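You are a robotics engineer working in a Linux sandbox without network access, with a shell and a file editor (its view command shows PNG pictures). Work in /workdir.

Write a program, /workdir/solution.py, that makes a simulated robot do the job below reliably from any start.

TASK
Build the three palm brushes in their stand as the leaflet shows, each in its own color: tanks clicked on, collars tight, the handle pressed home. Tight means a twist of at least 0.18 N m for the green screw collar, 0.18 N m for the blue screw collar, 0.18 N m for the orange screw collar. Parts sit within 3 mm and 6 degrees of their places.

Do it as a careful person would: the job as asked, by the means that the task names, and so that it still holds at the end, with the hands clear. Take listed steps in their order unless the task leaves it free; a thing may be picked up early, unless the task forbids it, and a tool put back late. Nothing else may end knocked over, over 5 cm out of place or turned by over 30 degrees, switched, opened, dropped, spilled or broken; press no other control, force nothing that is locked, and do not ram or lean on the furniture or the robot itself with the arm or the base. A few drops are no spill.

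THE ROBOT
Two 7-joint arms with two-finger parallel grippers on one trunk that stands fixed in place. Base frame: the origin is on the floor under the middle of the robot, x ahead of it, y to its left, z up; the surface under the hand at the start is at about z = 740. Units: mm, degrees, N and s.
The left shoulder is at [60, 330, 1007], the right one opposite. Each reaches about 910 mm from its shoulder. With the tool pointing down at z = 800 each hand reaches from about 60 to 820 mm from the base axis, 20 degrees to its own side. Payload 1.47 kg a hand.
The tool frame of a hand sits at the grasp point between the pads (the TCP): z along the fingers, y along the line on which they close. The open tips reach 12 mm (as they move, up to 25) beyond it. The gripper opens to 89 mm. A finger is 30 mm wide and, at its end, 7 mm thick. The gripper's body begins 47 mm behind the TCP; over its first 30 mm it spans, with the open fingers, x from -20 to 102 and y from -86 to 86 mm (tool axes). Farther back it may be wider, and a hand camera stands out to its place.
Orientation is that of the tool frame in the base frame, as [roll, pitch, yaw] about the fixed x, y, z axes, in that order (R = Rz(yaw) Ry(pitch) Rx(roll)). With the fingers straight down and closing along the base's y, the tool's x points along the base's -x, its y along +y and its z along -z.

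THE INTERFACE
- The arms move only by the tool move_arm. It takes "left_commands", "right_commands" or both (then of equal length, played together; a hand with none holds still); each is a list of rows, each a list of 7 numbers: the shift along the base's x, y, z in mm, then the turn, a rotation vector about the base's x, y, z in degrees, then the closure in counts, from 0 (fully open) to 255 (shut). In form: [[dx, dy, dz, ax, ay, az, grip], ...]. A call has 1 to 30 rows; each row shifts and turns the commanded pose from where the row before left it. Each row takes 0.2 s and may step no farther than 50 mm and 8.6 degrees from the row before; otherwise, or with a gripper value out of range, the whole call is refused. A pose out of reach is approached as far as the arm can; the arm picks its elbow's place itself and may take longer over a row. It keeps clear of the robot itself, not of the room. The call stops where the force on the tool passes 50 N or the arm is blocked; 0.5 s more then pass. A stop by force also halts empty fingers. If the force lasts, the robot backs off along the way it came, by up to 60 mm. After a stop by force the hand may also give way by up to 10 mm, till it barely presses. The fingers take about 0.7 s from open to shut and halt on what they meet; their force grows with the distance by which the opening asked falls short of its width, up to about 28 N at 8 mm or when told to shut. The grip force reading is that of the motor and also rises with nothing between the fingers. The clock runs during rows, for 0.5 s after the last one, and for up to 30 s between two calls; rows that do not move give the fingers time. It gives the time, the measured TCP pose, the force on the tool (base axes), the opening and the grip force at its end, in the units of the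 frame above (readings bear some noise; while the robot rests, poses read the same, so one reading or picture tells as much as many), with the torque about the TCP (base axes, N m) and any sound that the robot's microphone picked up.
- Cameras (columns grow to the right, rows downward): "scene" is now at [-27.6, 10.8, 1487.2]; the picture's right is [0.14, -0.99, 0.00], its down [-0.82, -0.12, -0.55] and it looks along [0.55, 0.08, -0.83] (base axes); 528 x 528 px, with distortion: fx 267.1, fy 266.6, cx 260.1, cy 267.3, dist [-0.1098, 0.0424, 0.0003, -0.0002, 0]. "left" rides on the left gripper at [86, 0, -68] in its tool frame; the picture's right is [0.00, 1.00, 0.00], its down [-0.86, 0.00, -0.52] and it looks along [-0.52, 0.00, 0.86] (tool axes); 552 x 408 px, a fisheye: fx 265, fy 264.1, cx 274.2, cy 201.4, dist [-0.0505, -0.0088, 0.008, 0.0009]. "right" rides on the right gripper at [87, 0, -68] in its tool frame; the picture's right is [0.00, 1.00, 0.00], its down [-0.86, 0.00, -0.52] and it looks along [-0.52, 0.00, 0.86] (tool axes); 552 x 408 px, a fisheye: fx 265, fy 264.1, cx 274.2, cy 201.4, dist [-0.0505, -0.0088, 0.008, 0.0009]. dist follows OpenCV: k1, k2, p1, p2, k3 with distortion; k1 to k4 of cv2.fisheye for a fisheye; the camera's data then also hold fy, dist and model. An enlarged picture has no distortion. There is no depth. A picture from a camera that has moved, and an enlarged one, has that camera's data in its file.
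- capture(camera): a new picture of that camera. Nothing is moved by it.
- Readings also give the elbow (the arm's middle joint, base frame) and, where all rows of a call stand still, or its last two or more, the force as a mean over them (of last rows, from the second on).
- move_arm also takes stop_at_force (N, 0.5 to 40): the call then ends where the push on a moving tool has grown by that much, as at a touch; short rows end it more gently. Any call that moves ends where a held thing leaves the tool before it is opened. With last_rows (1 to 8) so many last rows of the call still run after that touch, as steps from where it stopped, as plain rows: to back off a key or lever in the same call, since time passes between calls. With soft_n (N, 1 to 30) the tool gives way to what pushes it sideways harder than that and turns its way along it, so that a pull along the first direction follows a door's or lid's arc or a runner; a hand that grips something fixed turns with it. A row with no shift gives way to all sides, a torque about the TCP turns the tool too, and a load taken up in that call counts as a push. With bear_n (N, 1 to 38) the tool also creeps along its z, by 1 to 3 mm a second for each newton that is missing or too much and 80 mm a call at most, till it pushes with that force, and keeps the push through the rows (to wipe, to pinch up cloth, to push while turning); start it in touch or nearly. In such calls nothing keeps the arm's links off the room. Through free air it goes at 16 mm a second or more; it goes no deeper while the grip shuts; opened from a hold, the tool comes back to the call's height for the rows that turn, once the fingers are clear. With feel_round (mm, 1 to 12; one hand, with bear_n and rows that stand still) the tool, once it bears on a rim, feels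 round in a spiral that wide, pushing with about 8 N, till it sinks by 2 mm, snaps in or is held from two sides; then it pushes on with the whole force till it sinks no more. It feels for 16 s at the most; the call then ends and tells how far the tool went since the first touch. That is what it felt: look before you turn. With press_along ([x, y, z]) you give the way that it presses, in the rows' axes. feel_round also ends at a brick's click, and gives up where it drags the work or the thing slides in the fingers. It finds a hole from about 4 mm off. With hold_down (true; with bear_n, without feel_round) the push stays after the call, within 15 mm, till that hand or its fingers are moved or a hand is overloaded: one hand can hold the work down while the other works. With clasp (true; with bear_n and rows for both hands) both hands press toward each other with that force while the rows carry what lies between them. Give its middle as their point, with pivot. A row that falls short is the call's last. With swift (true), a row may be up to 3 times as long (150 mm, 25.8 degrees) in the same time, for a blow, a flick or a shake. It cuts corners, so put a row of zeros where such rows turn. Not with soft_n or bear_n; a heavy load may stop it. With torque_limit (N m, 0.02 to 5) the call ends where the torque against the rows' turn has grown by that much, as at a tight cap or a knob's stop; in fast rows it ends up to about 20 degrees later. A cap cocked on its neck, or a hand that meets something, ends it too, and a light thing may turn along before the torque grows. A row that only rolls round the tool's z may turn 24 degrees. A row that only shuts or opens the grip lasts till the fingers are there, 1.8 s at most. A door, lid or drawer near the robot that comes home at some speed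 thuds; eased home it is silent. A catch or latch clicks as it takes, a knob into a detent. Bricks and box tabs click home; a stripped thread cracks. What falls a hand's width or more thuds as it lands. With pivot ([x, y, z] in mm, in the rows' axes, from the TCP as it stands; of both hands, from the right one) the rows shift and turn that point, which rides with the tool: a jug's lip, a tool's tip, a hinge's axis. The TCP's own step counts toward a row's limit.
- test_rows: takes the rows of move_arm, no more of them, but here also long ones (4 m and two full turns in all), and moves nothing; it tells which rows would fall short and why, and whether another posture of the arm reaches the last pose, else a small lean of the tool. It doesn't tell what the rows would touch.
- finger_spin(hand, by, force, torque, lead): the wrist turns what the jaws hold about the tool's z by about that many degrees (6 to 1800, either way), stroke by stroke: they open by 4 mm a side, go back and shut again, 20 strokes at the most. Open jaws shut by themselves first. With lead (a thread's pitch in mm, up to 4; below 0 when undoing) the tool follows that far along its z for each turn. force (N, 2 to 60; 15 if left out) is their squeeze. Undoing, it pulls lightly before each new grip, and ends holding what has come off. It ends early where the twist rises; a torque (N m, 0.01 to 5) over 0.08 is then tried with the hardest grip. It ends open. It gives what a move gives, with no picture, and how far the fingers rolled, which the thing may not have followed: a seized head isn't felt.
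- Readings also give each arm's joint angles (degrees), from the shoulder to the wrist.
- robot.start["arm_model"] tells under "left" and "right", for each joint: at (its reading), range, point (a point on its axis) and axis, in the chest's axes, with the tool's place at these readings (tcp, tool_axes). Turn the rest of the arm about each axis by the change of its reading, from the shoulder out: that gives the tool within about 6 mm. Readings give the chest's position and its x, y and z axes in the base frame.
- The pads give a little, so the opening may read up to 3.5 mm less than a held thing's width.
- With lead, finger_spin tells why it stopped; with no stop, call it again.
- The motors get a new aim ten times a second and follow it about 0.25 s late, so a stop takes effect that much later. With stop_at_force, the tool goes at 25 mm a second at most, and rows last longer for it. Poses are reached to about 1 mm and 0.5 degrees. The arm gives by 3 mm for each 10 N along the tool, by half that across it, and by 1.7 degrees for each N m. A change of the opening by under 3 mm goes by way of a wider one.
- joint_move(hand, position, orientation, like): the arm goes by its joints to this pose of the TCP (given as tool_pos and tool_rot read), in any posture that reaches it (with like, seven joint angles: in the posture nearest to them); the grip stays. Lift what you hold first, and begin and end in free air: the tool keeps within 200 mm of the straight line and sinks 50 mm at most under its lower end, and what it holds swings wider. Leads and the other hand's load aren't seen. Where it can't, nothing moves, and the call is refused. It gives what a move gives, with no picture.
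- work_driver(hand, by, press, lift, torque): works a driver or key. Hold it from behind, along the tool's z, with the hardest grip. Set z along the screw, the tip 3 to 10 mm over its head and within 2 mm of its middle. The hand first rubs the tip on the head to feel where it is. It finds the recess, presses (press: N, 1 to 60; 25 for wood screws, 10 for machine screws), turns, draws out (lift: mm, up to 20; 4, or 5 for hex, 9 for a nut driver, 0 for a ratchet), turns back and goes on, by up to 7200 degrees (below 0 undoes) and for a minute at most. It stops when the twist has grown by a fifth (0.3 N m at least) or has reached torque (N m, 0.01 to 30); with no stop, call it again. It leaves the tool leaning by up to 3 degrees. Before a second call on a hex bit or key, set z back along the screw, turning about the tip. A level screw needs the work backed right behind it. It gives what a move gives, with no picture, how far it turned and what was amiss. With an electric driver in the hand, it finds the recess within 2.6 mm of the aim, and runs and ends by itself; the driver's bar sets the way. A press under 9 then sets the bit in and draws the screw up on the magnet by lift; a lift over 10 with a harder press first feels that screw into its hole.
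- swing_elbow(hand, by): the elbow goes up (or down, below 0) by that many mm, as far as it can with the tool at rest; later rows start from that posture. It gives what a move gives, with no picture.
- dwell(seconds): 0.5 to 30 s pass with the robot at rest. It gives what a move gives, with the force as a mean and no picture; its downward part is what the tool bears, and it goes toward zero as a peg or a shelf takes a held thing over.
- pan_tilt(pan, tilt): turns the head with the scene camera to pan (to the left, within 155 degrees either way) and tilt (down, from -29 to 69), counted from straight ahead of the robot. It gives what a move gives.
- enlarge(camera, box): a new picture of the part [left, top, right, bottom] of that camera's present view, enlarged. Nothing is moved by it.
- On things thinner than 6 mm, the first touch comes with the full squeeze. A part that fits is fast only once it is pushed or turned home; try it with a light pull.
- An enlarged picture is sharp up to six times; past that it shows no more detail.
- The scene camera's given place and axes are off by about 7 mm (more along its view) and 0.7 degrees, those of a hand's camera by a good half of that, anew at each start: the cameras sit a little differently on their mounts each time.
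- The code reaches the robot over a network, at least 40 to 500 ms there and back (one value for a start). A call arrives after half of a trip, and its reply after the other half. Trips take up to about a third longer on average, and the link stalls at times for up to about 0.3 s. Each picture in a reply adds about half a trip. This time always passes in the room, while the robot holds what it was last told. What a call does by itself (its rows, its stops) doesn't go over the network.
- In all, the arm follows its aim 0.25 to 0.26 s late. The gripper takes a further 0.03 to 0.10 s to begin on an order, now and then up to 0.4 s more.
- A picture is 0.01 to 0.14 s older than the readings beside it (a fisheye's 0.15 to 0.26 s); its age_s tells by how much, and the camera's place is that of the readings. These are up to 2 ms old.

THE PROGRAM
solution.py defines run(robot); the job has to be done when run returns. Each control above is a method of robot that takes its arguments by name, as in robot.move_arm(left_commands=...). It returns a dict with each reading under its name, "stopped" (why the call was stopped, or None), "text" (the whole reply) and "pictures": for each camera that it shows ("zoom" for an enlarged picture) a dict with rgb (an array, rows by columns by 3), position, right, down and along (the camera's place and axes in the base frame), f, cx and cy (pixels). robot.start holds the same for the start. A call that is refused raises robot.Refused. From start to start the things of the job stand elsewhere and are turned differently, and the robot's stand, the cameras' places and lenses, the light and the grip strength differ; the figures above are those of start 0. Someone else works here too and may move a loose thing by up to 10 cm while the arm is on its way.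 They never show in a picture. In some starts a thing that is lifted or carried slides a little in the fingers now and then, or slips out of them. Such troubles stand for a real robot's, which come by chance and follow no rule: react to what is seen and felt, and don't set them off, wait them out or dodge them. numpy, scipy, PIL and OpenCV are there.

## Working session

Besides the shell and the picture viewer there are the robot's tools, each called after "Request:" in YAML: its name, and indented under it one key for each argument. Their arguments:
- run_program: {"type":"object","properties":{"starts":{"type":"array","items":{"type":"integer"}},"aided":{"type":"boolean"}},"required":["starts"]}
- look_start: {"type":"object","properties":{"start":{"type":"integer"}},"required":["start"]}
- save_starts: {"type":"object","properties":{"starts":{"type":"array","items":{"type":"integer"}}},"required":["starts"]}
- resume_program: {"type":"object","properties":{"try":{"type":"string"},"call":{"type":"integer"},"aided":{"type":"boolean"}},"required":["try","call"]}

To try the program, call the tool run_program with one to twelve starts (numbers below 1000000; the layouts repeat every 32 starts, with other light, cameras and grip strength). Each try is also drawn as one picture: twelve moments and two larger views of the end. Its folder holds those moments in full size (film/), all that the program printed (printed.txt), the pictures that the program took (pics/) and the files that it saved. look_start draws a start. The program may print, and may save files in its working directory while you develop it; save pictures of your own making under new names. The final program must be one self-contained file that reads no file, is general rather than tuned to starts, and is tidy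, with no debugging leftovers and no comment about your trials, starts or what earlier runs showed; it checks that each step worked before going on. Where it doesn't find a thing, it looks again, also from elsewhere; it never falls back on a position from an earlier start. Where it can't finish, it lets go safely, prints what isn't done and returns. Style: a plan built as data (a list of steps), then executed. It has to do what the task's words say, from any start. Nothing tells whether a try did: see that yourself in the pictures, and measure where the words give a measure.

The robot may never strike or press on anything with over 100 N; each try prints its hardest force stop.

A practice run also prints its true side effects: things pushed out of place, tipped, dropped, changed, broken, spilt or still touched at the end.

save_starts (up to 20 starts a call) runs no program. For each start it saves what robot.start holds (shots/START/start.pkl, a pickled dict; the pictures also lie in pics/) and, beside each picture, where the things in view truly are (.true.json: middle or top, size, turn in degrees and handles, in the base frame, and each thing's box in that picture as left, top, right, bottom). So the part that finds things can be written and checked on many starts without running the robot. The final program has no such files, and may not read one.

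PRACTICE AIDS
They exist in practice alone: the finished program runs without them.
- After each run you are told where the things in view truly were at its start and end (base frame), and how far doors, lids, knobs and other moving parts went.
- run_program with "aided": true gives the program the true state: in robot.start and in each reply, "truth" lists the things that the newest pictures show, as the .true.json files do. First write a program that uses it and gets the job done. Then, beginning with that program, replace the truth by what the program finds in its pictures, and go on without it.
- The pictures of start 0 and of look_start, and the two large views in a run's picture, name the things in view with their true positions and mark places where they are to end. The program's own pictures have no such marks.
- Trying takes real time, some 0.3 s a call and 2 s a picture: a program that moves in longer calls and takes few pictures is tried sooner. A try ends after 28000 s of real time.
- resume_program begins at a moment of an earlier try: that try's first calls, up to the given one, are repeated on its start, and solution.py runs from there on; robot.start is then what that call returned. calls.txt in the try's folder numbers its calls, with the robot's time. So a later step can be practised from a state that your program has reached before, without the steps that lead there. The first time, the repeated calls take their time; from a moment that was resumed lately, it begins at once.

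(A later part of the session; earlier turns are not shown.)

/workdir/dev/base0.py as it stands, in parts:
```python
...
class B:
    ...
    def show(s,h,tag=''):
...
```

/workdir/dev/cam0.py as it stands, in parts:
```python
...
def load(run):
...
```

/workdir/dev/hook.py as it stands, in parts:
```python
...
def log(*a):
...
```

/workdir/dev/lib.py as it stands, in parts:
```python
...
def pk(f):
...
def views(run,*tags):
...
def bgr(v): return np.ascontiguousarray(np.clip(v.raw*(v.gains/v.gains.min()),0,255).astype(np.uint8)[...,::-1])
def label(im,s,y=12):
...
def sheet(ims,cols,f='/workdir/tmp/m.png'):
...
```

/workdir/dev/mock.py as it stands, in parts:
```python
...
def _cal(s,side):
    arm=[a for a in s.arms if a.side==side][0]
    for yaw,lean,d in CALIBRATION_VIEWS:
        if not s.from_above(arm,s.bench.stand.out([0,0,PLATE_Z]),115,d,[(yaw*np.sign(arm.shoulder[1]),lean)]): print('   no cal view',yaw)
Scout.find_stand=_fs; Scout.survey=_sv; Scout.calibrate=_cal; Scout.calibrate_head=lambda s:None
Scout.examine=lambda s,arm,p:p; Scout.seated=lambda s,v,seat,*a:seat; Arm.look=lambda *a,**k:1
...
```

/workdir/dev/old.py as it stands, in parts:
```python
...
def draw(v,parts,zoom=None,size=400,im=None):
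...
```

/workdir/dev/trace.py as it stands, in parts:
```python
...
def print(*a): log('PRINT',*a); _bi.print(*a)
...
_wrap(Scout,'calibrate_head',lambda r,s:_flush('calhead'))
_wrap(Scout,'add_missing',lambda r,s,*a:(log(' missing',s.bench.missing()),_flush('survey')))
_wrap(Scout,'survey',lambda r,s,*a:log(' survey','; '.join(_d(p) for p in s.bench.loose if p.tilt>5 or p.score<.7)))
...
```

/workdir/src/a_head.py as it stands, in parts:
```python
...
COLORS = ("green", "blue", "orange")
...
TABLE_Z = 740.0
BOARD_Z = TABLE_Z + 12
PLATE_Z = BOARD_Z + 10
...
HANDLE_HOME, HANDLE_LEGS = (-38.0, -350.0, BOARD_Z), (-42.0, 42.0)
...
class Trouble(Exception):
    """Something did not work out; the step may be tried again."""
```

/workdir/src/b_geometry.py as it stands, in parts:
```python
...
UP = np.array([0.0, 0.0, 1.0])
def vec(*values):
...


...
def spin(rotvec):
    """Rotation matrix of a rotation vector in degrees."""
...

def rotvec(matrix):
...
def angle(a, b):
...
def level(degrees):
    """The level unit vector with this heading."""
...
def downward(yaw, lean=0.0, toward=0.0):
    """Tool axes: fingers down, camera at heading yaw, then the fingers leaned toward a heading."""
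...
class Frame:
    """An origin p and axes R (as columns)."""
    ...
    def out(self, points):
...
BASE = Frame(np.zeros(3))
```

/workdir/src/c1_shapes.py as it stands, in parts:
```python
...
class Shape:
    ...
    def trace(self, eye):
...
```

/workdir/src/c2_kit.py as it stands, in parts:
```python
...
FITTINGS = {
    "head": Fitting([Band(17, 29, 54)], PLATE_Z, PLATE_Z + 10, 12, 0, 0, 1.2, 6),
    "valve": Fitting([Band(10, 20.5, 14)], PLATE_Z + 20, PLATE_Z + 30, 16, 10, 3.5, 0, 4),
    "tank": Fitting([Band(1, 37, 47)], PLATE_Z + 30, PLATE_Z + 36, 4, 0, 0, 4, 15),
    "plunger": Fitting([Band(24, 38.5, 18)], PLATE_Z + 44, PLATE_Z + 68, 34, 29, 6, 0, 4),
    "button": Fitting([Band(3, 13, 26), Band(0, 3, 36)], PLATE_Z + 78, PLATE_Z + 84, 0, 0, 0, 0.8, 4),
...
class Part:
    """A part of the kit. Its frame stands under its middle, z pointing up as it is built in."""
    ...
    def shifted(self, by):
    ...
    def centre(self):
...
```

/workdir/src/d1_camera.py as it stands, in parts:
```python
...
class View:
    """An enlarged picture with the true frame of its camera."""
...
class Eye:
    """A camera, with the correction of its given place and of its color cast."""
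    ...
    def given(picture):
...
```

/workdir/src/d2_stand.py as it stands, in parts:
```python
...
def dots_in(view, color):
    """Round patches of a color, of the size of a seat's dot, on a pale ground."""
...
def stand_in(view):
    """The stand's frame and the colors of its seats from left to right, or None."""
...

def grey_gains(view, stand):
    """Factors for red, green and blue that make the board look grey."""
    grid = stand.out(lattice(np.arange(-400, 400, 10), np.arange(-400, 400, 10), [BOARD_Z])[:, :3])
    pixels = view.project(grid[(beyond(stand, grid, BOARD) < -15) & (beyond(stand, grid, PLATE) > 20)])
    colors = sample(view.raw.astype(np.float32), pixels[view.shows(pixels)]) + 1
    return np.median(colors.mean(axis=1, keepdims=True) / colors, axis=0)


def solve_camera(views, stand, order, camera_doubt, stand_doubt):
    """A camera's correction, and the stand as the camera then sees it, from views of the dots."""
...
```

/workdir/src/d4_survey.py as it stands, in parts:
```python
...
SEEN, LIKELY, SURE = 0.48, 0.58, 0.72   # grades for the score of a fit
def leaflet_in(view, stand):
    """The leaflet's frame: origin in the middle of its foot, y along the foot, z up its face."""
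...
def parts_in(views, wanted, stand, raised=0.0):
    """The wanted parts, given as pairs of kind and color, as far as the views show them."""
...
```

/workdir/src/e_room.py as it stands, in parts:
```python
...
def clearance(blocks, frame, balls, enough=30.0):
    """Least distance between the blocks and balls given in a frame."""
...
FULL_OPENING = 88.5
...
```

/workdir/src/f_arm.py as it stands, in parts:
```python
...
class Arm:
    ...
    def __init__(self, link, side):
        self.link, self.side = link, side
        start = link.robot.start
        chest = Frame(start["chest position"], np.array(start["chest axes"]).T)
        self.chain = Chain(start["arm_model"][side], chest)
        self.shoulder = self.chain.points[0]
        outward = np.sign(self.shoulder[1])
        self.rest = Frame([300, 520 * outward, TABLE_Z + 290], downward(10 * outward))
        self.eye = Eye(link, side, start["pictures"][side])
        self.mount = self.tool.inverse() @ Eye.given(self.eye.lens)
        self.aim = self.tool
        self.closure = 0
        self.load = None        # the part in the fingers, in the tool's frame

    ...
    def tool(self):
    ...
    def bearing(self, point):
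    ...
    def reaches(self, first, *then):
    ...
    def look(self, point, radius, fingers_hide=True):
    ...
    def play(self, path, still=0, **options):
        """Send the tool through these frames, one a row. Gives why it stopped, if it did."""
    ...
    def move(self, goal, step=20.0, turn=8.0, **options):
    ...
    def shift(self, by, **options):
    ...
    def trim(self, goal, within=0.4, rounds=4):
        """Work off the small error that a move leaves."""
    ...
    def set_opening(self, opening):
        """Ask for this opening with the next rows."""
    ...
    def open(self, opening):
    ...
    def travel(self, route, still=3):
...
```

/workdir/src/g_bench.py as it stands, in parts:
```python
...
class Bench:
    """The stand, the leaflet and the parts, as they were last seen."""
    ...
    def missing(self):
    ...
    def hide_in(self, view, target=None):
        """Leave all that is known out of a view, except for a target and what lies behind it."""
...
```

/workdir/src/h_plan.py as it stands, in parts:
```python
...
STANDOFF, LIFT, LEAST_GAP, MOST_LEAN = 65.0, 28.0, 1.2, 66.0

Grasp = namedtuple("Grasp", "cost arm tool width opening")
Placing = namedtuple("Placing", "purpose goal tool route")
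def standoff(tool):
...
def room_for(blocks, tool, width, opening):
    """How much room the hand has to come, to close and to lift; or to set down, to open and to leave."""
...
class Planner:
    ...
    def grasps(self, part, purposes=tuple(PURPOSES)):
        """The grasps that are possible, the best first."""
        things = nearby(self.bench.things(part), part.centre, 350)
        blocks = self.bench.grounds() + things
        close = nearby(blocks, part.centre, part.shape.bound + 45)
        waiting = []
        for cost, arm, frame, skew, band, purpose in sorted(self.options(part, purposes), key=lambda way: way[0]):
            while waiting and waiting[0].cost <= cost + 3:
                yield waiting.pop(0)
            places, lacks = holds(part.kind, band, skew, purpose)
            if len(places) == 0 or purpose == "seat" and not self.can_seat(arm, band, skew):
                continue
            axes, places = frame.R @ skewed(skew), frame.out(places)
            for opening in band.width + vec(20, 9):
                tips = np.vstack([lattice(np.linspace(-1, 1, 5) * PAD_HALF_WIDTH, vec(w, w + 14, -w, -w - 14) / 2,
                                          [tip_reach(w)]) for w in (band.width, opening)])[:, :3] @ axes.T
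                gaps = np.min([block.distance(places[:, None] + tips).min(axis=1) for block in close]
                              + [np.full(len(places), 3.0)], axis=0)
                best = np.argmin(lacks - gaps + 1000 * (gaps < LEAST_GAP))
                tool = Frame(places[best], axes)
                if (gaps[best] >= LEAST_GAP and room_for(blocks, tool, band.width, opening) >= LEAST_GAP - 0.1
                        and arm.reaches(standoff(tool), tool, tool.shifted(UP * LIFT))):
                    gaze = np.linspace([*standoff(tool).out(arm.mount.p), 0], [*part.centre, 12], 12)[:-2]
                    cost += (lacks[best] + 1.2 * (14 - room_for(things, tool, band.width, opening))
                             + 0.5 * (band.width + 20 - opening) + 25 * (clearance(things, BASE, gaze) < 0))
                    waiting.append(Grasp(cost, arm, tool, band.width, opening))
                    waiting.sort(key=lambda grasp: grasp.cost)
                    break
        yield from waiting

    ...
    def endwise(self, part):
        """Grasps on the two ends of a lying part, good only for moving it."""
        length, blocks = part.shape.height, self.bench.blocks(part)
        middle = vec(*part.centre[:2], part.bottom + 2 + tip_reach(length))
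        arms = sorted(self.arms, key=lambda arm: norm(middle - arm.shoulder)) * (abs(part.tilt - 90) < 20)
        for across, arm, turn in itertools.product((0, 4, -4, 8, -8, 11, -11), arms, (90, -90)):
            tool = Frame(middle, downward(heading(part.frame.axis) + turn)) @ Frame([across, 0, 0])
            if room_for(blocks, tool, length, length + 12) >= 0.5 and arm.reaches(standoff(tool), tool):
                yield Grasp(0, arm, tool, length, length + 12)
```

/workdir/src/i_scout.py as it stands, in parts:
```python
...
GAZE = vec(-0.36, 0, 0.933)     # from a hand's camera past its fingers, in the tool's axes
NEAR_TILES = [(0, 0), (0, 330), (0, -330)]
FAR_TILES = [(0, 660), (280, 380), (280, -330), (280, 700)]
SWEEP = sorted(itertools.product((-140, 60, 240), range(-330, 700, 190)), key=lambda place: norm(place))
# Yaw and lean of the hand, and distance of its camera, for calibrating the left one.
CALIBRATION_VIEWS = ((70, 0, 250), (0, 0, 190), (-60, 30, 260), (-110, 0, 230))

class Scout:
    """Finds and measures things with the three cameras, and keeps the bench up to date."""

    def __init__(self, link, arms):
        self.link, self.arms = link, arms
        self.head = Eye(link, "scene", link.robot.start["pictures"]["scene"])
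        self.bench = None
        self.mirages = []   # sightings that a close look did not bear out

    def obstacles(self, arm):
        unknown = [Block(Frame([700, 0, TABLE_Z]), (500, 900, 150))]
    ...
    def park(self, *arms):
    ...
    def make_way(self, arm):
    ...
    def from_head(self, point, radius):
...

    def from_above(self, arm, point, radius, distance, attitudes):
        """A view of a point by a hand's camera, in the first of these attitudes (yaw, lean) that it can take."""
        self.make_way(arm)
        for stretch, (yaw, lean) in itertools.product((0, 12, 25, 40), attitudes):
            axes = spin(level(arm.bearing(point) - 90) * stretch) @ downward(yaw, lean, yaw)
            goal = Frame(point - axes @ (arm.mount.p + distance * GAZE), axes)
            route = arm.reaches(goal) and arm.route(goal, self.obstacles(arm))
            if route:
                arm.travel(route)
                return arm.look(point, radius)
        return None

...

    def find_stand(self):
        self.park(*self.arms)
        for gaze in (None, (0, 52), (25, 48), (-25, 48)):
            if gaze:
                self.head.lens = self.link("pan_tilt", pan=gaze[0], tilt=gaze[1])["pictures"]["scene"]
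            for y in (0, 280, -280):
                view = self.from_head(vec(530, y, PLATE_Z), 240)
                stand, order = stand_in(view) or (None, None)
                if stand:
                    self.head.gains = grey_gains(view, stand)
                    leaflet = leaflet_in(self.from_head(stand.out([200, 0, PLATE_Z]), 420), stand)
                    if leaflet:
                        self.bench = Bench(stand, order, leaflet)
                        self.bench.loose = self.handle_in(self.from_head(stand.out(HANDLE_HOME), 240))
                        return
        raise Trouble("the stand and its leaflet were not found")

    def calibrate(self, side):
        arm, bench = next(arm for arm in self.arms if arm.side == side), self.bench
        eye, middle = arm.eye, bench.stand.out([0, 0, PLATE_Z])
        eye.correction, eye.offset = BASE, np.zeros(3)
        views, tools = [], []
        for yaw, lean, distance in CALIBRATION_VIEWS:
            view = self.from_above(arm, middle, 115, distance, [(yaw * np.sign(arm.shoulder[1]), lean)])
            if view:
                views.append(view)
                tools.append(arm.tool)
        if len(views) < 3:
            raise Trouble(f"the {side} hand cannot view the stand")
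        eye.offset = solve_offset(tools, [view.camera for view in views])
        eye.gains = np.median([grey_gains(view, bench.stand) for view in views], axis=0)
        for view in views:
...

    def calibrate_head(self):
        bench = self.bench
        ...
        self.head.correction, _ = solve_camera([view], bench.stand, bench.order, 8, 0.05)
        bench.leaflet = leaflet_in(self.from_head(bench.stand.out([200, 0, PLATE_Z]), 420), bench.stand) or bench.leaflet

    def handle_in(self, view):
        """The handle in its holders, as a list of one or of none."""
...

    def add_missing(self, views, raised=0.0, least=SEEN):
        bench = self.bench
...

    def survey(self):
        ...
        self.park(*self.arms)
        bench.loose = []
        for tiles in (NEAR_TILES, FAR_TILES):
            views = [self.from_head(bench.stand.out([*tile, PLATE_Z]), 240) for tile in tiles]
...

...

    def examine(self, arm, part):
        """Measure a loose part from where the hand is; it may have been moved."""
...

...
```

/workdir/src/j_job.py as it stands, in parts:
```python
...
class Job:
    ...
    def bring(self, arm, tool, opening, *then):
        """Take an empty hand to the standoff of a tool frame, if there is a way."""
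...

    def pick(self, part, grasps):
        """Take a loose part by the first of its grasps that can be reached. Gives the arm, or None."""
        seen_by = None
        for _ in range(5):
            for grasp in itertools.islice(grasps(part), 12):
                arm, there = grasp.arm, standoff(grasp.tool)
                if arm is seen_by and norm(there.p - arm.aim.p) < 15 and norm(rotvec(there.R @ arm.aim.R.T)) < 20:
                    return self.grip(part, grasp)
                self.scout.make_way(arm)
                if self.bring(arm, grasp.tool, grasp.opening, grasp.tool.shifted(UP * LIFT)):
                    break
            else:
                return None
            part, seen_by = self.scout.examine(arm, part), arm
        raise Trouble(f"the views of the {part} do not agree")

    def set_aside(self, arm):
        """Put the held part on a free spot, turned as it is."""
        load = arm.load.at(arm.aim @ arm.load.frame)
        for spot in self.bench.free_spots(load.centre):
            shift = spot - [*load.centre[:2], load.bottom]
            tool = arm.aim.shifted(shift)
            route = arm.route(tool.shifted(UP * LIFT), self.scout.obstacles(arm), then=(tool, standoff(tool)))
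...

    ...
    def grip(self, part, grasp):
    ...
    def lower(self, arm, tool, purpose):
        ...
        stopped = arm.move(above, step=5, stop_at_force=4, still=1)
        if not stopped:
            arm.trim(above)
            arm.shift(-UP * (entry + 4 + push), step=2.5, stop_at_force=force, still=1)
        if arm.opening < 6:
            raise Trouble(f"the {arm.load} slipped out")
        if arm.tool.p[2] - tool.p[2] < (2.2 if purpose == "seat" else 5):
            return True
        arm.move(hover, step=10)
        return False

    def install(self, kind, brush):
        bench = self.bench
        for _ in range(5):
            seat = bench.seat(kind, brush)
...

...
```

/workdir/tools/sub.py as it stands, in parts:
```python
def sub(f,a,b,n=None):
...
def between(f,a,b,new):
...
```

View /workdir/runs/019_start4/pics/004_zoom.png

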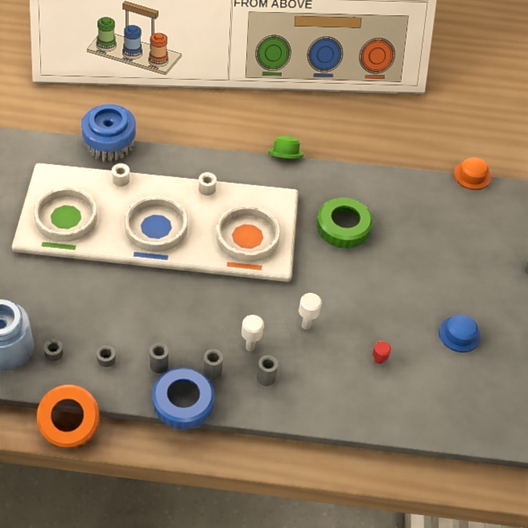

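```bash
cd /workdir && grep -E "above|down|open|bear" runs/007_start0/out.txt | cut -c1-170; cat >> dev/lib.py <<'E'
def picview(f,gains=np.ones(3)):
    import json
    d=json.load(open(f[:-4]+'.json')); d['rgb']=cv2.imread(f)[...,::-1]; return View(d,Eye.given(d),gains)
def rich(o):
    if isinstance(o,tuple) and o and isinstance(o[0],str) and o[0]=='F': return Frame(*o[1:])
    if isinstance(o,tuple) and o and isinstance(o[0],str) and o[0]=='P': return Part(o[1],o[2],rich(o[3]),*o[4:])
    if isinstance(o,list): return [rich(x) for x in o]
    if isinstance(o,dict): return {k:rich(x) for k,x in o.items()}
    return o
def bench_of(v):
    b=Bench(None,None,None); vars(b).update(rich(v.d['bench'])); return b
E
python3 - <<'E'
exec(open('/workdir/dev/lib.py').read())
print(open('runs/019_start4/calls.txt').read())
for n in (4,5,6):
    v=picview(f'runs/019_start4/pics/00{n}_zoom.png'); print([(c,[(d.centre,round(d.area)) for d in dots_in(v,c)]) for c in COLORS])
vs=views('runs/019_start0','cal'); C={c['n']:c for c in pk('runs/019_start0/calls.pkl')}
for v in vs: print(v.d['n'],[d.centre[:2] for c in COLORS for d in dots_in(v,c)],C[v.d['n']-1]['r']['right_joint angles'],len(C[v.d['n']-1]['args'].get('right_commands',[])),C[v.d['n']-1]['r']['clock'])
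st=Frame([558,45,0])
for skip in range(4,9):
    c,s=solve_camera([v for i,v in enumerate(vs) if i>3 and i!=skip],st,COLORS,4,20); print(skip,c.p,rotvec(c.R),s.p,s.yaw)
E
```

```text
50 above 70.5 [558.4, 130.9, 829.8] [-180.0, 0.0, -0.3] F [0.4, 0.4, 0.2] T [0.0, -0.03, -0.01] w 53.6 27.5 ['stops so far: 1']
51 down exp 801.6 74.1 [558.4, 131.0, 802.1] [-180.0, 0.0, -0.4] F [0.5, 0.1, 1.1] T [0.04, -0.01, 0.0] w 53.6 27.7 ['stops so far: 1', "stopped in row 15 (left hand): th
52 open 75.1 [558.3, 131.0, 802.0] [-180.0, 0.0, -0.4] F [-0.2, 0.9, -0.2] T [0.0, -0.04, -0.01] w 65.8 0.1 ['stops so far: 1']
76 above 107.5 [557.7, 131.3, 850.6] [179.9, 0.0, 0.1] F [0.0, -0.5, -0.5] T [-0.02, -0.01, 0.01] w 13.5 28.2 ['stops so far: 1']
77 down exp 822.5 111.2 [558.0, 131.8, 823.4] [180.0, -0.2, 0.0] F [-1.7, -1.7, 6.5] T [-0.07, 0.02, -0.04] w 13.5 27.9 ['stops so far: 1']
78 open 112.6 [557.9, 131.7, 823.4] [179.9, -0.2, 0.0] F [0.1, 0.0, -0.5] T [-0.01, 0.01, -0.03] w 26.7 0.0 ['stops so far: 1']
102 above 148.2 [557.7, 131.1, 856.3] [-179.8, -0.1, 0.0] F [0.0, 0.4, -0.5] T [0.01, -0.02, 0.02] w 46.1 27.6 ['stops so far: 2']
103 down exp 828.7 151.3 [558.5, 129.2, 837.7] [-179.8, -0.1, 0.0] F [0.0, 0.5, 0.0] T [0.0, -0.03, -0.01] w 46.1 27.7 ['heard: snap', 'stops so far: 2', "stopped in row 
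104 bear 10 153.1 [559.2, 129.3, 836.9] [-179.7, -0.1, 0.1] F [-2.2, 2.2, 9.6] T [0.07, 0.17, 0.0] w 46.1 28.1 ['stops so far: 2']
105 bear 20 154.8 [559.8, 129.3, 836.9] [-179.5, -0.3, 0.0] F [-5.4, 4.9, 19.5] T [0.15, 0.21, -0.03] w 46.1 27.8 ['stops so far: 2']
106 bear 30 156.6 [560.7, 129.4, 833.1] [-179.6, -0.7, 0.1] F [-6.1, 7.4, 28.8] T [0.18, 0.16, 0.01] w 46.1 27.8 ['stops so far: 2']
107 open 158.5 [560.4, 129.5, 833.6] [-179.6, -0.7, 0.1] F [-0.1, 0.0, 0.0] T [0.03, 0.01, 0.0] w 59.3 0.1 ['stops so far: 2']
131 above 195.0 [558.5, 131.2, 891.4] [179.6, 0.0, -0.4] F [-1.5, -0.5, 0.5] T [0.02, -0.02, 0.02] w 18.1 27.8 ['stops so far: 2']
132 down exp 863.0 199.1 [559.1, 131.6, 865.6] [179.7, -0.2, -0.4] F [0.4, -0.4, 0.0] T [0.01, 0.0, -0.02] w 18.1 27.7 ['stops so far: 2', "stopped in row 16 (right hand)
133 open 200.1 [558.6, 131.4, 865.3] [179.7, -0.1, -0.4] F [0.0, -0.4, 0.3] T [0.01, -0.02, -0.02] w 30.5 0.1 ['stops so far: 2']
156 above 232.7 [558.7, 131.3, 895.3] [-180.0, 0.0, -0.1] F [-0.4, -0.4, -0.4] T [-0.01, 0.0, -0.05] w 25.7 27.9 ['stops so far: 2']
157 down exp 867.0 236.5 [559.3, 131.0, 868.5] [-180.0, -0.1, -0.2] F [-0.6, -0.6, 8.2] T [-0.09, 0.05, -0.03] w 25.7 28.2 ['stops so far: 2']
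158 open 237.9 [559.3, 131.0, 868.5] [-180.0, 0.0, -0.1] F [-0.4, -0.7, -0.5] T [0.01, 0.02, 0.0] w 38.9 0.0 ['stops so far: 2']
1 2.7 s move_arm
2 6.3 s move_arm
3 6.5 s enlarge
4 6.8 s enlarge
5 7.1 s enlarge
6 8.5 s pan_tilt

[('green', [(array([562.3, 192. , 762. ]), 563)]), ('blue', []), ('orange', [(array([562.4,  17.9, 762. ]), 635)])]
[('green', [(array([562.4, 192.1, 762. ]), 563)]), ('blue', []), ('orange', [])]
[('green', []), ('blue', []), ('orange', [])]
9 [array([557.5, 127.8]), array([557.1,  42.2]), array([556.7, -43.7])] [-36.7, -34.4, -1.2, 137.6, -0.7, 76.6, -27.8] 0 15.5
11 [array([555.8, 130. ]), array([555.6,  44.4]), array([555.3, -40.9])] [-36.7, -34.4, -1.3, 137.6, -0.7, 76.6, -27.8] 0 17.5
13 [array([556.3, 132.6]), array([556.1,  47.3]), array([555.8, -37.6])] [-36.7, -34.4, -1.3, 137.6, -0.7, 76.6, -27.8] 0 19.8
15 [array([558.9, 134. ]), array([558.5,  48.1]), array([558. , -37.6])] [-36.7, -34.4, -1.2, 137.6, -0.7, 76.6, -27.8] 0 21.9
18 [array([557.3, 122.6]), array([556.7,  39.4]), array([556.1, -44.2])] [4.1, 40.7, 47.8, 78.4, -30.0, 73.9, 123.1] 16 29.7
22 [array([561.8, 125.4]), array([561.3,  42.5]), array([560.6, -40.7])] [33.7, 32.0, 5.4, 89.0, -3.6, 59.3, 39.8] 6 34.8
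24 [array([562.8, 131.4]), array([562.2,  46.9]), array([561.6, -37.4])] [7.1, 5.7, 25.3, 129.7, 31.4, 20.9, -55.2] 8 37.1
26 [array([559.5, 132.2]), array([558.9,  48.8]), array([558.4, -34.2])] [20.8, 34.4, 21.5, 81.6, -13.3, 66.2, -66.0] 7 39.1
28 [array([544.5, 134.1]), array([544.3,  48.1]), array([544.2, -37.7])] [-23.7, -34.9, -11.1, 137.0, -6.7, 77.4, -21.7] 13 43.0Traceback (most recent call last):
  File "<stdin>", line 6, in <module>
KeyError: 'right_joint angles'
```

```bash
cd /workdir && cat > tools/show.py <<'E'
# show.py run n1 n2 ... [-z zoom] : kept views with the found (or expected) part drawn
exec(open('/workdir/dev/lib.py').read())
a=sys.argv[1:]; z=1.5; size=400
if '-z' in a: i=a.index('-z'); z=float(a[i+1]); del a[i:i+2]
if '-s' in a: i=a.index('-s'); size=int(a[i+1]); del a[i:i+2]
ims=[]
for x in a:
    if not x.isdigit(): V={v.d['n']:v for v in views('/workdir/runs/'+x)}; continue
    v=V[int(x)]; p=rich(v.d.get('found')) or rich(v.d.get('part')); im=bgr(v)
    cv2.drawContours(im,cv2.findContours(v.hidden,cv2.RETR_LIST,1)[0],-1,(0,0,255),1)
    ps=[p] if p else bench_of(v).loose if v.d['bench'] else []
    ims.append(label(draw(v,ps,z if p else None,size,im),f"{x} {v.d['tag']} {p and round(p.score,2)}"))
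sheet(ims,min(len(ims),1600//size))
E
python3 tools/show.py 019_start15 112 118 147 56 62 83 019_start0 18 22 -z 1.3
python3 - <<'E'
exec(open('/workdir/dev/lib.py').read())
vs=views('runs/019_start0','cal')[4:8]
st=Frame([558,45,0])
for skip in range(5):
    c,s=solve_camera([v for i,v in enumerate(vs) if i!=skip],st,COLORS,4,20); print(skip,c.p,rotvec(c.R)*10,s.p,s.yaw)
for v in vs:
    v.camera=v.camera@c; print([d.centre[:2] for c_ in COLORS for d in dots_in(v,c_)])
E
```

```text
0 [-1.3  2.7 -5.9] [-5.  -2.6 -0.5] [558.   44.6   0. ] -0.388080917283617
1 [-2.9  3.2 -6.1] [-4.8  0.4  0.4] [557.7  44.2   0. ] -0.3759582753075498
2 [ 1.   2.3 -5.3] [ -5.7 -10.9  12.1] [557.9  44.3  -0. ] -1.900904840664037
3 [-0.4  2.5 -5.4] [-6.1 -6.1  5.1] [557.6  44.5   0. ] -1.031866373672802
4 [-0.7  2.5 -5.8] [-6.2 -6.   8.5] [557.8  44.4   0. ] -1.3499087283719737
[array([559.6, 130.8]), array([557.6,  44.4]), array([555.5, -41.7])]
[array([559.7, 130.8]), array([557.6,  44.6]), array([555.4, -41.8])]
[array([559.7, 130.7]), array([557.8,  44.6]), array([555.8, -41.5])]
[array([560. , 130.2]), array([558. ,  44.1]), array([556. , -42.3])]
```

View /workdir/tmp/m.png

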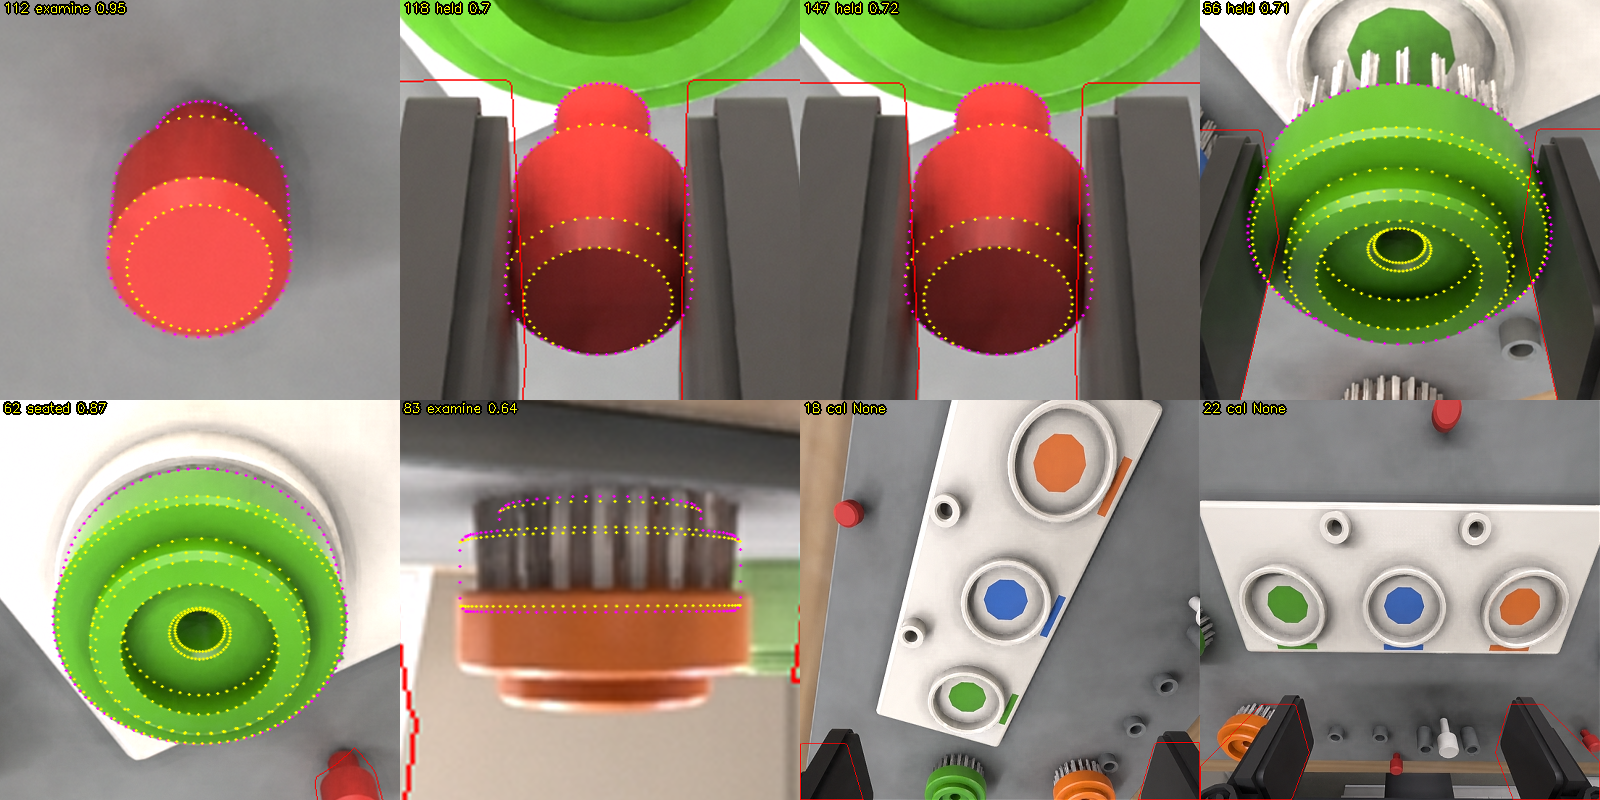

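```bash
cd /workdir && python3 - <<'E'
exec(open('tools/sub.py').read())
f='src/i_scout.py'
between(f,'# Yaw and lean of the hand','\n\nclass Scout','''# For the left hand: its yaw and lean, its camera's distance, and how far left of the middle seat it aims.
CALIBRATION_VIEWS = ((75, 0, 250, 70), (90, 0, 165, 0), (0, 0, 200, -60), (-90, 0, 165, 0), (-100, 0, 250, -50),
                     (-60, 30, 240, 0), (0, 0, 200, 70))
''')
sub(f,'''        for yaw, lean, distance in CALIBRATION_VIEWS:
            view = self.from_above(arm, middle, 115, distance, [(yaw * np.sign(arm.shoulder[1]), lean)])
            if view:
                views.append(view)
                tools.append(arm.tool)
        if len(views) < 3:''','''        for yaw, lean, distance, y in np.multiply(CALIBRATION_VIEWS, [arm.outward, 1, 1, arm.outward]):
            if self.hover(arm, bench.stand.out([0, y, PLATE_Z]), distance, [yaw], lean):
                views.append(arm.look(middle, 115))
                tools.append(arm.tool)
        if len(views) < 5:''')
between(f,'    def from_above','    def find_stand','''    def hover(self, arm, point, distance, yaws, lean=0.0):
        """Bring a hand's camera over a point, at the first of these yaws that it can take."""
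        self.make_way(arm)
        for stretch, yaw in itertools.product((0, 12, 25, 40), yaws):
            axes = spin(level(arm.bearing(point) - 90) * stretch) @ downward(yaw, lean, yaw)
            goal = Frame(point - axes @ (arm.mount.p + distance * GAZE), axes)
            route = arm.reaches(goal) and arm.route(goal, self.obstacles(arm), FULL_OPENING)
            if route:
                arm.set_opening(FULL_OPENING)
                arm.travel(route)
                return True
        return False

    def hovering(self, point, distance, sides=3):
        """Gives the nearer arm each time it has its camera over a point, from another side."""
        arm = min(self.arms, key=lambda arm: norm(point - arm.shoulder) + 0.3 * norm(point - arm.aim.p))
        for turn in (0, 100, -100)[:sides]:
            if self.hover(arm, point, distance, arm.bearing(point) + turn + vec(0, 45, -45)):
                yield arm

''')
sub(f,'''                self.head.lens = self.link("pan_tilt", pan=gaze[0], tilt=gaze[1])["pictures"]["scene"]
            for y in (0, 280, -280):
                view = self.from_head(vec(530, y, PLATE_Z), 240)
''','''                self.link("pan_tilt", pan=gaze[0], tilt=gaze[1])
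                self.head.lens = self.link("capture", camera="scene")["pictures"]["scene"]
            for y in (0, 280, -280):
                view = self.from_head(vec(530, y, PLATE_Z), 240)
                view.gains = rough_gains(view)
''')
between(f,'    def add_missing','    def examine','''    def add_missing(self, views, least, raised=0.0):
        """Take the missing parts that these views show into the bench's list. Gives them."""
        bench = self.bench
        for view in views:
            bench.hide_in(view)
        found = parts_in(views, [want for want in bench.missing() if want[0] != "handle"], bench.stand, raised)
        found = [part for part in found if part.score > least and not any(map(part.overlaps, bench.loose))]
        bench.loose += found
        return found

    def search_round(self, point, radius, distance, sides=1):
        return any(self.add_missing([arm.look(point, radius)], LIKELY) for arm in self.hovering(point, distance, sides))

    def survey(self):
        """Find the missing parts: from the head and, where that misses or doubts one, from close by."""
        bench = self.bench
        for tiles in (NEAR_TILES, FAR_TILES):
            if not bench.missing():
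                return
            self.park(*self.arms)
            if ("handle", "wood") in bench.missing():
                bench.loose += self.handle_in(self.from_head(bench.stand.out(HANDLE_HOME) + UP * 65, 140))
            for part in self.add_missing([self.from_head(bench.stand.out([*tile, PLATE_Z]), 240) for tile in tiles], SEEN):
                if part.score < LIKELY or part.tilt > 5 or any(map(part.overlaps, self.mirages)):
                    bench.loose.remove(part)
                    self.search_round(part.centre, 75, 220, sides=2)
        for place in SWEEP:
            if bench.missing():
                self.search_round(bench.stand.out([*place, BOARD_Z]), 160, 300)

''')
sub(f,'''        bench.leaflet = leaflet_in(''','''        bench.loose = []
        bench.leaflet = leaflet_in(''')
sub('src/f_arm.py','''        outward = np.sign(self.shoulder[1])
        self.rest = Frame([300, 520 * outward, TABLE_Z + 290], downward(10 * outward))''','''        self.outward = np.sign(self.shoulder[1])
        self.rest = Frame([300, 520 * self.outward, TABLE_Z + 290], downward(10 * self.outward))''')
sub('src/d2_stand.py','''def grey_gains(''','''def rough_gains(view):
    """Factors for red, green and blue that make the less colorful half of a picture look grey."""
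    colors = view.raw[::4, ::4].reshape(-1, 3) + 1.0
    colors = colors[(colors.max(axis=1) < 250) & (colors.min(axis=1) > 20)]
    ratios = colors.mean(axis=1, keepdims=True) / colors
    gains = np.median(ratios, axis=0)
    for _ in range(4):
        apart = norm(ratios - gains, axis=1)
        gains = np.median(ratios[apart <= np.median(apart)], axis=0)
    return gains


def grey_gains(''')
f='src/j_job.py'
between(f,'    def pick(','    def set_aside','''    def pick(self, part, grasps):
        """Take a loose part by the first of its grasps that can be reached. Gives the arm, or None."""
        fresh = False
        for _ in range(5):
            for grasp in itertools.islice(grasps(part), 12):
                arm, there = grasp.arm, standoff(grasp.tool)
                if fresh and norm(there.p - arm.aim.p) < 15 and norm(rotvec(there.R @ arm.aim.R.T)) < 20:
                    return self.grip(part, grasp)
                if grasp.blind and not fresh:
                    arm = next(self.scout.hovering(part.centre, 200), arm)
                    break
                self.scout.make_way(arm)
                if self.bring(arm, grasp.tool, grasp.opening, grasp.tool.shifted(UP * LIFT)):
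                    if grasp.blind:
                        return self.grip(part, grasp)
                    break
            else:
                return None
            part, fresh = self.scout.examine(arm, part), True
        raise Trouble(f"the views of the {part} do not agree")

''')
between(f,'        if not stopped:\n            arm.trim(above)','    def install','''        if not stopped:
            arm.trim(above)
            stopped = arm.shift(-UP * (entry + 4 + push), step=2.5, stop_at_force=force, still=1)
            if stopped and purpose == "seat" and arm.tool.p[2] - tool.p[2] > 2.2:
                arm.play([], still=3, bear_n=force, feel_round=3, press_along=[0, 0, -1])
        if arm.opening < 6:
            raise Trouble(f"the {arm.load} slipped out")
        if arm.tool.p[2] - tool.p[2] < (2.2 if purpose == "seat" else 5):
            return True
        arm.move(hover, step=10)
        return False

''')
f='src/h_plan.py'
sub(f,'"cost arm tool width opening")','"cost arm tool width opening blind")  # blind: the camera sees badly from its standoff')
between(f,'                    gaze = np.linspace','                    waiting.sort','''                    camera = standoff(tool).out(arm.mount.p)
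                    gaze = np.linspace([*camera, 0], [*part.centre, 12], 12)[:-2]
                    blind = clearance(things, BASE, gaze) < 0 or angle(camera - part.centre, UP) > 62
                    cost += (lacks[best] + 1.2 * (14 - room_for(things, tool, band.width, opening))
                             + 0.5 * (band.width + 20 - opening) + 20 * blind)
                    waiting.append(Grasp(cost, arm, tool, band.width, opening, blind))
''')
sub(f,'Grasp(0, arm, tool, length, length + 12)','Grasp(0, arm, tool, length, length + 12, False)')
f='src/c2_kit.py'
sub(f,'12, 0, 0, 1.2, 6)','12, 0, 0, 1.2, 8)');sub(f,'3.5, 0, 4)','3.5, 0, 8)');sub(f,'29, 6, 0, 4)','29, 6, 0, 8)');sub(f,'0.8, 4)','0.8, 7)');sub(f,'1.2, 5)','1.2, 7)')
between('dev/mock.py',"    for yaw,lean,d in CAL","Scout.find_stand","""    for yaw,lean,d,y in CALIBRATION_VIEWS:
        if not s.hover(arm,s.bench.stand.out([0,y*arm.outward,PLATE_Z]),d,[yaw*arm.outward],lean): print('   no cal view',yaw)
""")
sub('dev/trace.py',"log(' missing',s.bench.missing())","r and log(' found',len(r),'missing',s.bench.missing())")
E
python3 - <<'E'
exec(open('/workdir/dev/lib.py').read())
v=picview('runs/019_start4/pics/004_zoom.png'); v.gains=rough_gains(v); print(v.gains*100,[(c,[(d.centre,round(d.area)) for d in dots_in(v,c)]) for c in COLORS]); print(grey_gains(v,stand_in(v)[0])*100)
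E
timeout 300 python3 dev/mock.py 2 && tools/build.sh dev/hook.py dev/trace.py
```

```text
[ 92.3  98.  111.7] [('green', [(array([562.3, 192.1, 762. ]), 595)]), ('blue', [(array([562.3, 104.9, 762. ]), 581)]), ('orange', [(array([562.4,  18. , 762. ]), 625)])]
[ 92.5  97.9 111.5]
2 [608.   -5.2   0. ] clock 860 picks 19 jm 6 cpu 29
```

Request:
run_program:
  starts: [15,4,0,39]
  aided: true

```text
start 15: the program ran to its end; ended at 757 s after 454 calls; force stops 0; side effects: none; picture: runs/020_start15/film.png
truly, at the start (base frame, mm): green brush head middle [425.0, 363.0, 770.0], turned 88.0 degrees; soap valve middle [485.0, 81.0, 763.0], turned 28.0 degrees; soap plunger middle [448.0, -238.0, 772.0], turned -95.0 degrees; green push button middle [403.0, -326.0, 761.0], turned 94.0 degrees; blue brush head middle [567.0, 172.0, 770.0], turned 17.0 degrees; soap valve middle [465.0, 244.0, 763.0], turned 69.0 degrees; soap plunger middle [653.0, -154.0, 772.0], turned -115.0 degrees; blue push button middle [694.0, -30.0, 749.0], turned 87.0 degrees; orange brush head middle [391.0, 184.0, 770.0], turned 154.0 degrees; soap valve middle [501.0, -278.0, 763.0], turned 136.0 degrees; soap plunger middle [348.0, 27.0, 760.0], turned -57.0 degrees; orange push button middle [386.0, -168.0, 761.0], turned 86.0 degrees; green soap tank middle [543.0, 355.0, 776.0], turned -176.0 degrees; green screw collar middle [709.0, -302.0, 748.0], turned -47.0 degrees; blue soap tank middle [585.0, 279.0, 776.0], turned 122.0 degrees; blue screw collar middle [370.0, -261.0, 760.0], turned 91.0 degrees
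truly, at the end (base frame, mm): green brush head middle [559.0, 80.0, 780.0], turned 59.0 degrees; soap valve middle [559.0, 80.0, 793.0], turned 27.0 degrees; soap plunger middle [559.0, -92.0, 826.0], turned -78.0 degrees; green push button middle [559.0, 80.0, 849.0], turned -174.0 degrees; blue brush head middle [559.0, -5.0, 780.0], turned 2.0 degrees; soap valve middle [559.0, -6.0, 793.0], turned 51.0 degrees; soap plunger middle [559.0, -6.0, 826.0], turned -102.0 degrees; blue push button middle [558.0, -6.0, 849.0], turned 102.0 degrees; orange brush head middle [559.0, -91.0, 780.0], turned 140.0 degrees; soap valve middle [559.0, -91.0, 793.0], turned 152.0 degrees; soap plunger middle [559.0, 80.0, 826.0], turned -41.0 degrees; orange push button middle [559.0, -91.0, 849.0], turned 86.0 degrees; green soap tank middle [559.0, 80.0, 816.0], turned 154.0 degrees; green screw collar middle [559.0, 80.0, 843.0], turned -3.0 degrees; blue soap tank middle [559.0, -5.0, 816.0], turned 92.0 degrees; blue screw collar middle [370.0, -261.0, 760.0], turned 91.0 degrees
put in the collar of the green brush: the green collar does not sit right
put in the collar of the green brush: the green collar was not found
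put in the collar of the green brush: the green collar was not found

start 4: the program ran to its end; ended at 754 s after 456 calls; force stops 0; side effects: none; picture: runs/020_start4/film.png
truly, at the start (base frame, mm): green brush head middle [416.0, 291.0, 770.0], turned 38.0 degrees; soap valve middle [445.0, -115.0, 763.0], turned 53.0 degrees; soap plunger middle [472.0, -51.0, 772.0], turned -24.0 degrees; green push button middle [683.0, -20.0, 757.0], turned -114.0 degrees; blue brush head middle [666.0, 158.0, 770.0], turned 84.0 degrees; soap valve middle [340.0, 445.0, 751.0], turned 54.0 degrees; soap plunger middle [443.0, -4.0, 772.0], turned -136.0 degrees; blue push button middle [481.0, -185.0, 761.0], turned 122.0 degrees; orange brush head middle [708.0, 354.0, 758.0], turned -107.0 degrees; soap valve middle [603.0, 277.0, 763.0], turned -19.0 degrees; soap plunger middle [355.0, 215.0, 760.0], turned -2.0 degrees; orange push button middle [671.0, -204.0, 761.0], turned 17.0 degrees; green soap tank middle [483.0, 455.0, 776.0], turned 96.0 degrees; green screw collar middle [589.0, -80.0, 760.0], turned -90.0 degrees; blue soap tank middle [415.0, 206.0, 776.0], turned -88.0 degrees; blue screw collar middle [382.0, 47.0, 760.0], turned -70.0 degrees
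truly, at the end (base frame, mm): green brush head middle [559.0, 181.0, 780.0], turned 39.0 degrees; soap valve middle [557.0, 95.0, 793.0], turned 70.0 degrees; soap plunger middle [558.0, 8.0, 826.0], turned -10.0 degrees; green push button middle [559.0, 181.0, 849.0], turned -119.0 degrees; blue brush head middle [557.0, 95.0, 780.0], turned 70.0 degrees; soap valve middle [558.0, 8.0, 793.0], turned 5.0 degrees; soap plunger middle [558.0, 95.0, 826.0], turned -118.0 degrees; blue push button middle [557.0, 96.0, 849.0], turned 138.0 degrees; orange brush head middle [558.0, 8.0, 780.0], turned -138.0 degrees; soap valve middle [560.0, 181.0, 793.0], turned -31.0 degrees; soap plunger middle [559.0, 181.0, 826.0], turned -2.0 degrees; orange push button middle [559.0, 8.0, 849.0], turned 32.0 degrees; green soap tank middle [559.0, 181.0, 816.0], turned 66.0 degrees; green screw collar middle [559.0, 181.0, 843.0], turned -60.0 degrees; blue soap tank middle [557.0, 95.0, 816.0], turned -103.0 degrees; blue screw collar middle [382.0, 47.0, 760.0], turned -70.0 degrees
put in the collar of the green brush: the green collar does not sit right
put in the collar of the green brush: the green collar was not found
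put in the collar of the green brush: the green collar was not found

start 0: the program crashed; ended at 793 s after 495 calls; force stops 0; side effects: none; picture: runs/020_start0/film.png
truly, at the start (base frame, mm): green brush head middle [538.0, 224.0, 770.0], turned 96.0 degrees; soap valve middle [378.0, 51.0, 763.0], turned -29.0 degrees; soap plunger middle [434.0, -307.0, 772.0], turned 177.0 degrees; green push button middle [396.0, -193.0, 761.0], turned 85.0 degrees; blue brush head middle [603.0, 371.0, 770.0], turned 65.0 degrees; soap valve middle [664.0, 25.0, 763.0], turned 57.0 degrees; soap plunger middle [437.0, -243.0, 772.0], turned 21.0 degrees; blue push button middle [567.0, -236.0, 761.0], turned 171.0 degrees; orange brush head middle [428.0, 190.0, 770.0], turned 26.0 degrees; soap valve middle [417.0, -147.0, 763.0], turned -32.0 degrees; soap plunger middle [432.0, 3.0, 772.0], turned -56.0 degrees; orange push button middle [618.0, -347.0, 757.0], turned 52.0 degrees; green soap tank middle [387.0, 423.0, 776.0], turned 48.0 degrees; green screw collar middle [679.0, -128.0, 759.0], turned -55.0 degrees; blue soap tank middle [444.0, 498.0, 764.0], turned 130.0 degrees; blue screw collar middle [520.0, -150.0, 760.0], turned -90.0 degrees
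truly, at the end (base frame, mm): green brush head middle [559.0, 130.0, 780.0], turned 79.0 degrees; soap valve middle [559.0, 45.0, 793.0], turned -48.0 degrees; green push button middle [560.0, 131.0, 849.0], turned 100.0 degrees; blue brush head middle [559.0, 45.0, 780.0], turned 35.0 degrees; soap valve middle [560.0, 130.0, 793.0], turned 39.0 degrees; soap plunger middle [559.0, 45.0, 826.0], turned -11.0 degrees; blue push button middle [559.0, 45.0, 849.0], turned -99.0 degrees; orange brush head middle [559.0, -41.0, 780.0], turned -5.0 degrees; soap valve middle [559.0, -41.0, 793.0], turned -34.0 degrees; soap plunger middle [560.0, 131.0, 826.0], turned -41.0 degrees; orange push button middle [560.0, -41.0, 849.0], turned 132.0 degrees; green soap tank middle [559.0, 130.0, 816.0], turned 17.0 degrees; green screw collar middle [560.0, 131.0, 847.0], turned -22.0 degrees; blue soap tank middle [559.0, 45.0, 816.0], turned 120.0 degrees; blue screw collar middle [559.0, 45.0, 843.0], turned -76.0 degrees; orange soap tank middle [559.0, -41.0, 816.0], turned 106.0 degrees
put in the collar of the blue brush: the blue collar does not sit right
put in the collar of the blue brush: the blue collar was not found
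put in the collar of the blue brush: the blue collar was not found
Traceback (most recent call last):
  File "solution.py", line 2171, in run
    job.do(step)
    ~~~~~~^^^^^^
  File "solution.py", line 2285, in _d2
    log('STEP',str(step),f'cpu {_tm.process_time():.0f}'); _save(self,str(step)); return _do(self,step)
                                                                                         ~~~^^^^^^^^^^^
  File "solution.py", line 2143, in do
    step.action(self, *step.arguments)
    ~~~~~~~~~~~^^^^^^^^^^^^^^^^^^^^^^^
  File "solution.py", line 2031, in install
    raise Trouble(f"the {seat} was not found")
<run_path>.Trouble: the blue collar was not found

During handling of the above exception, another exception occurred:

Traceback (most recent call last):
  File "solution.py", line 2175, in run
    job.let_go()
    ~~~~~~~~~~^^
  File "solution.py", line 2140, in let_go
    self.clear_hands()
    ~~~~~~~~~~~~~~~~^^
  File "solution.py", line 2131, in clear_hands
    self.scout.park(*self.arms)
    ~~~~~~~~~~~~~~~^^^^^^^^^^^^
  File "solution.py", line 1726, in park
    arm.travel(route, still=0)
    ~~~~~~~~~~^^^^^^^^^^^^^^^^
  File "solution.py", line 1439, in travel
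    raise Trouble(f"the {self.side} hand did not arrive: {stopped or 'it fell short'}")
<run_path>.Trouble: the left hand did not arrive: it fell short

start 39: the program ran to its end; ended at 752 s after 370 calls; force stops 0; side effects: none; picture: runs/020_start39/film.png
truly, at the start (base frame, mm): green brush head middle [513.0, 391.0, 767.0], turned 179.0 degrees; soap valve middle [363.0, -64.0, 763.0], turned -179.0 degrees; soap plunger middle [421.0, -322.0, 772.0], turned -20.0 degrees; green push button middle [373.0, -263.0, 761.0], turned 30.0 degrees; blue brush head middle [447.0, 200.0, 770.0], turned -55.0 degrees; soap valve middle [386.0, 13.0, 763.0], turned -17.0 degrees; soap plunger middle [238.0, 58.0, 760.0], turned -159.0 degrees; blue push button middle [251.0, -209.0, 755.0], turned -155.0 degrees; orange brush head middle [344.0, 192.0, 770.0], turned 44.0 degrees; soap valve middle [280.0, -48.0, 763.0], turned -62.0 degrees; soap plunger middle [406.0, -397.0, 760.0], turned 99.0 degrees; orange push button middle [563.0, 18.0, 761.0], turned 6.0 degrees; green soap tank middle [481.0, 298.0, 776.0], turned 28.0 degrees; green screw collar middle [564.0, -105.0, 760.0], turned 3.0 degrees; blue soap tank middle [346.0, 285.0, 776.0], turned -63.0 degrees; blue screw collar middle [525.0, -301.0, 760.0], turned 130.0 degrees
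truly, at the end (base frame, mm): green brush head middle [457.0, 81.0, 780.0], turned 134.0 degrees; soap valve middle [459.0, -6.0, 793.0], turned 179.0 degrees; soap plunger middle [457.0, 81.0, 826.0], turned -4.0 degrees; green push button middle [458.0, 81.0, 849.0], turned 59.0 degrees; blue brush head middle [459.0, -6.0, 780.0], turned -86.0 degrees; soap valve middle [457.0, 80.0, 793.0], turned 3.0 degrees; soap plunger middle [460.0, -92.0, 826.0], turned -146.0 degrees; blue push button middle [251.0, -209.0, 755.0], turned -155.0 degrees; orange brush head middle [460.0, -92.0, 780.0], turned 33.0 degrees; soap valve middle [459.0, -92.0, 793.0], turned -54.0 degrees; soap plunger middle [459.0, -5.0, 826.0], turned 156.0 degrees; orange push button middle [563.0, 18.0, 761.0], turned 6.0 degrees; green soap tank middle [457.0, 81.0, 816.0], turned -2.0 degrees; green screw collar middle [564.0, -105.0, 760.0], turned 3.0 degrees; blue soap tank middle [459.0, -6.0, 816.0], turned -95.0 degrees; blue screw collar middle [525.0, -301.0, 760.0], turned 130.0 degrees
put in the button of the green brush: the left hand did not arrive: it fell short
put in the button of the blue brush: the left hand did not arrive: it fell short
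put in the button of the blue brush: the left hand did not arrive: it fell short
put in the button of the blue brush: the left hand did not arrive: it fell short
```

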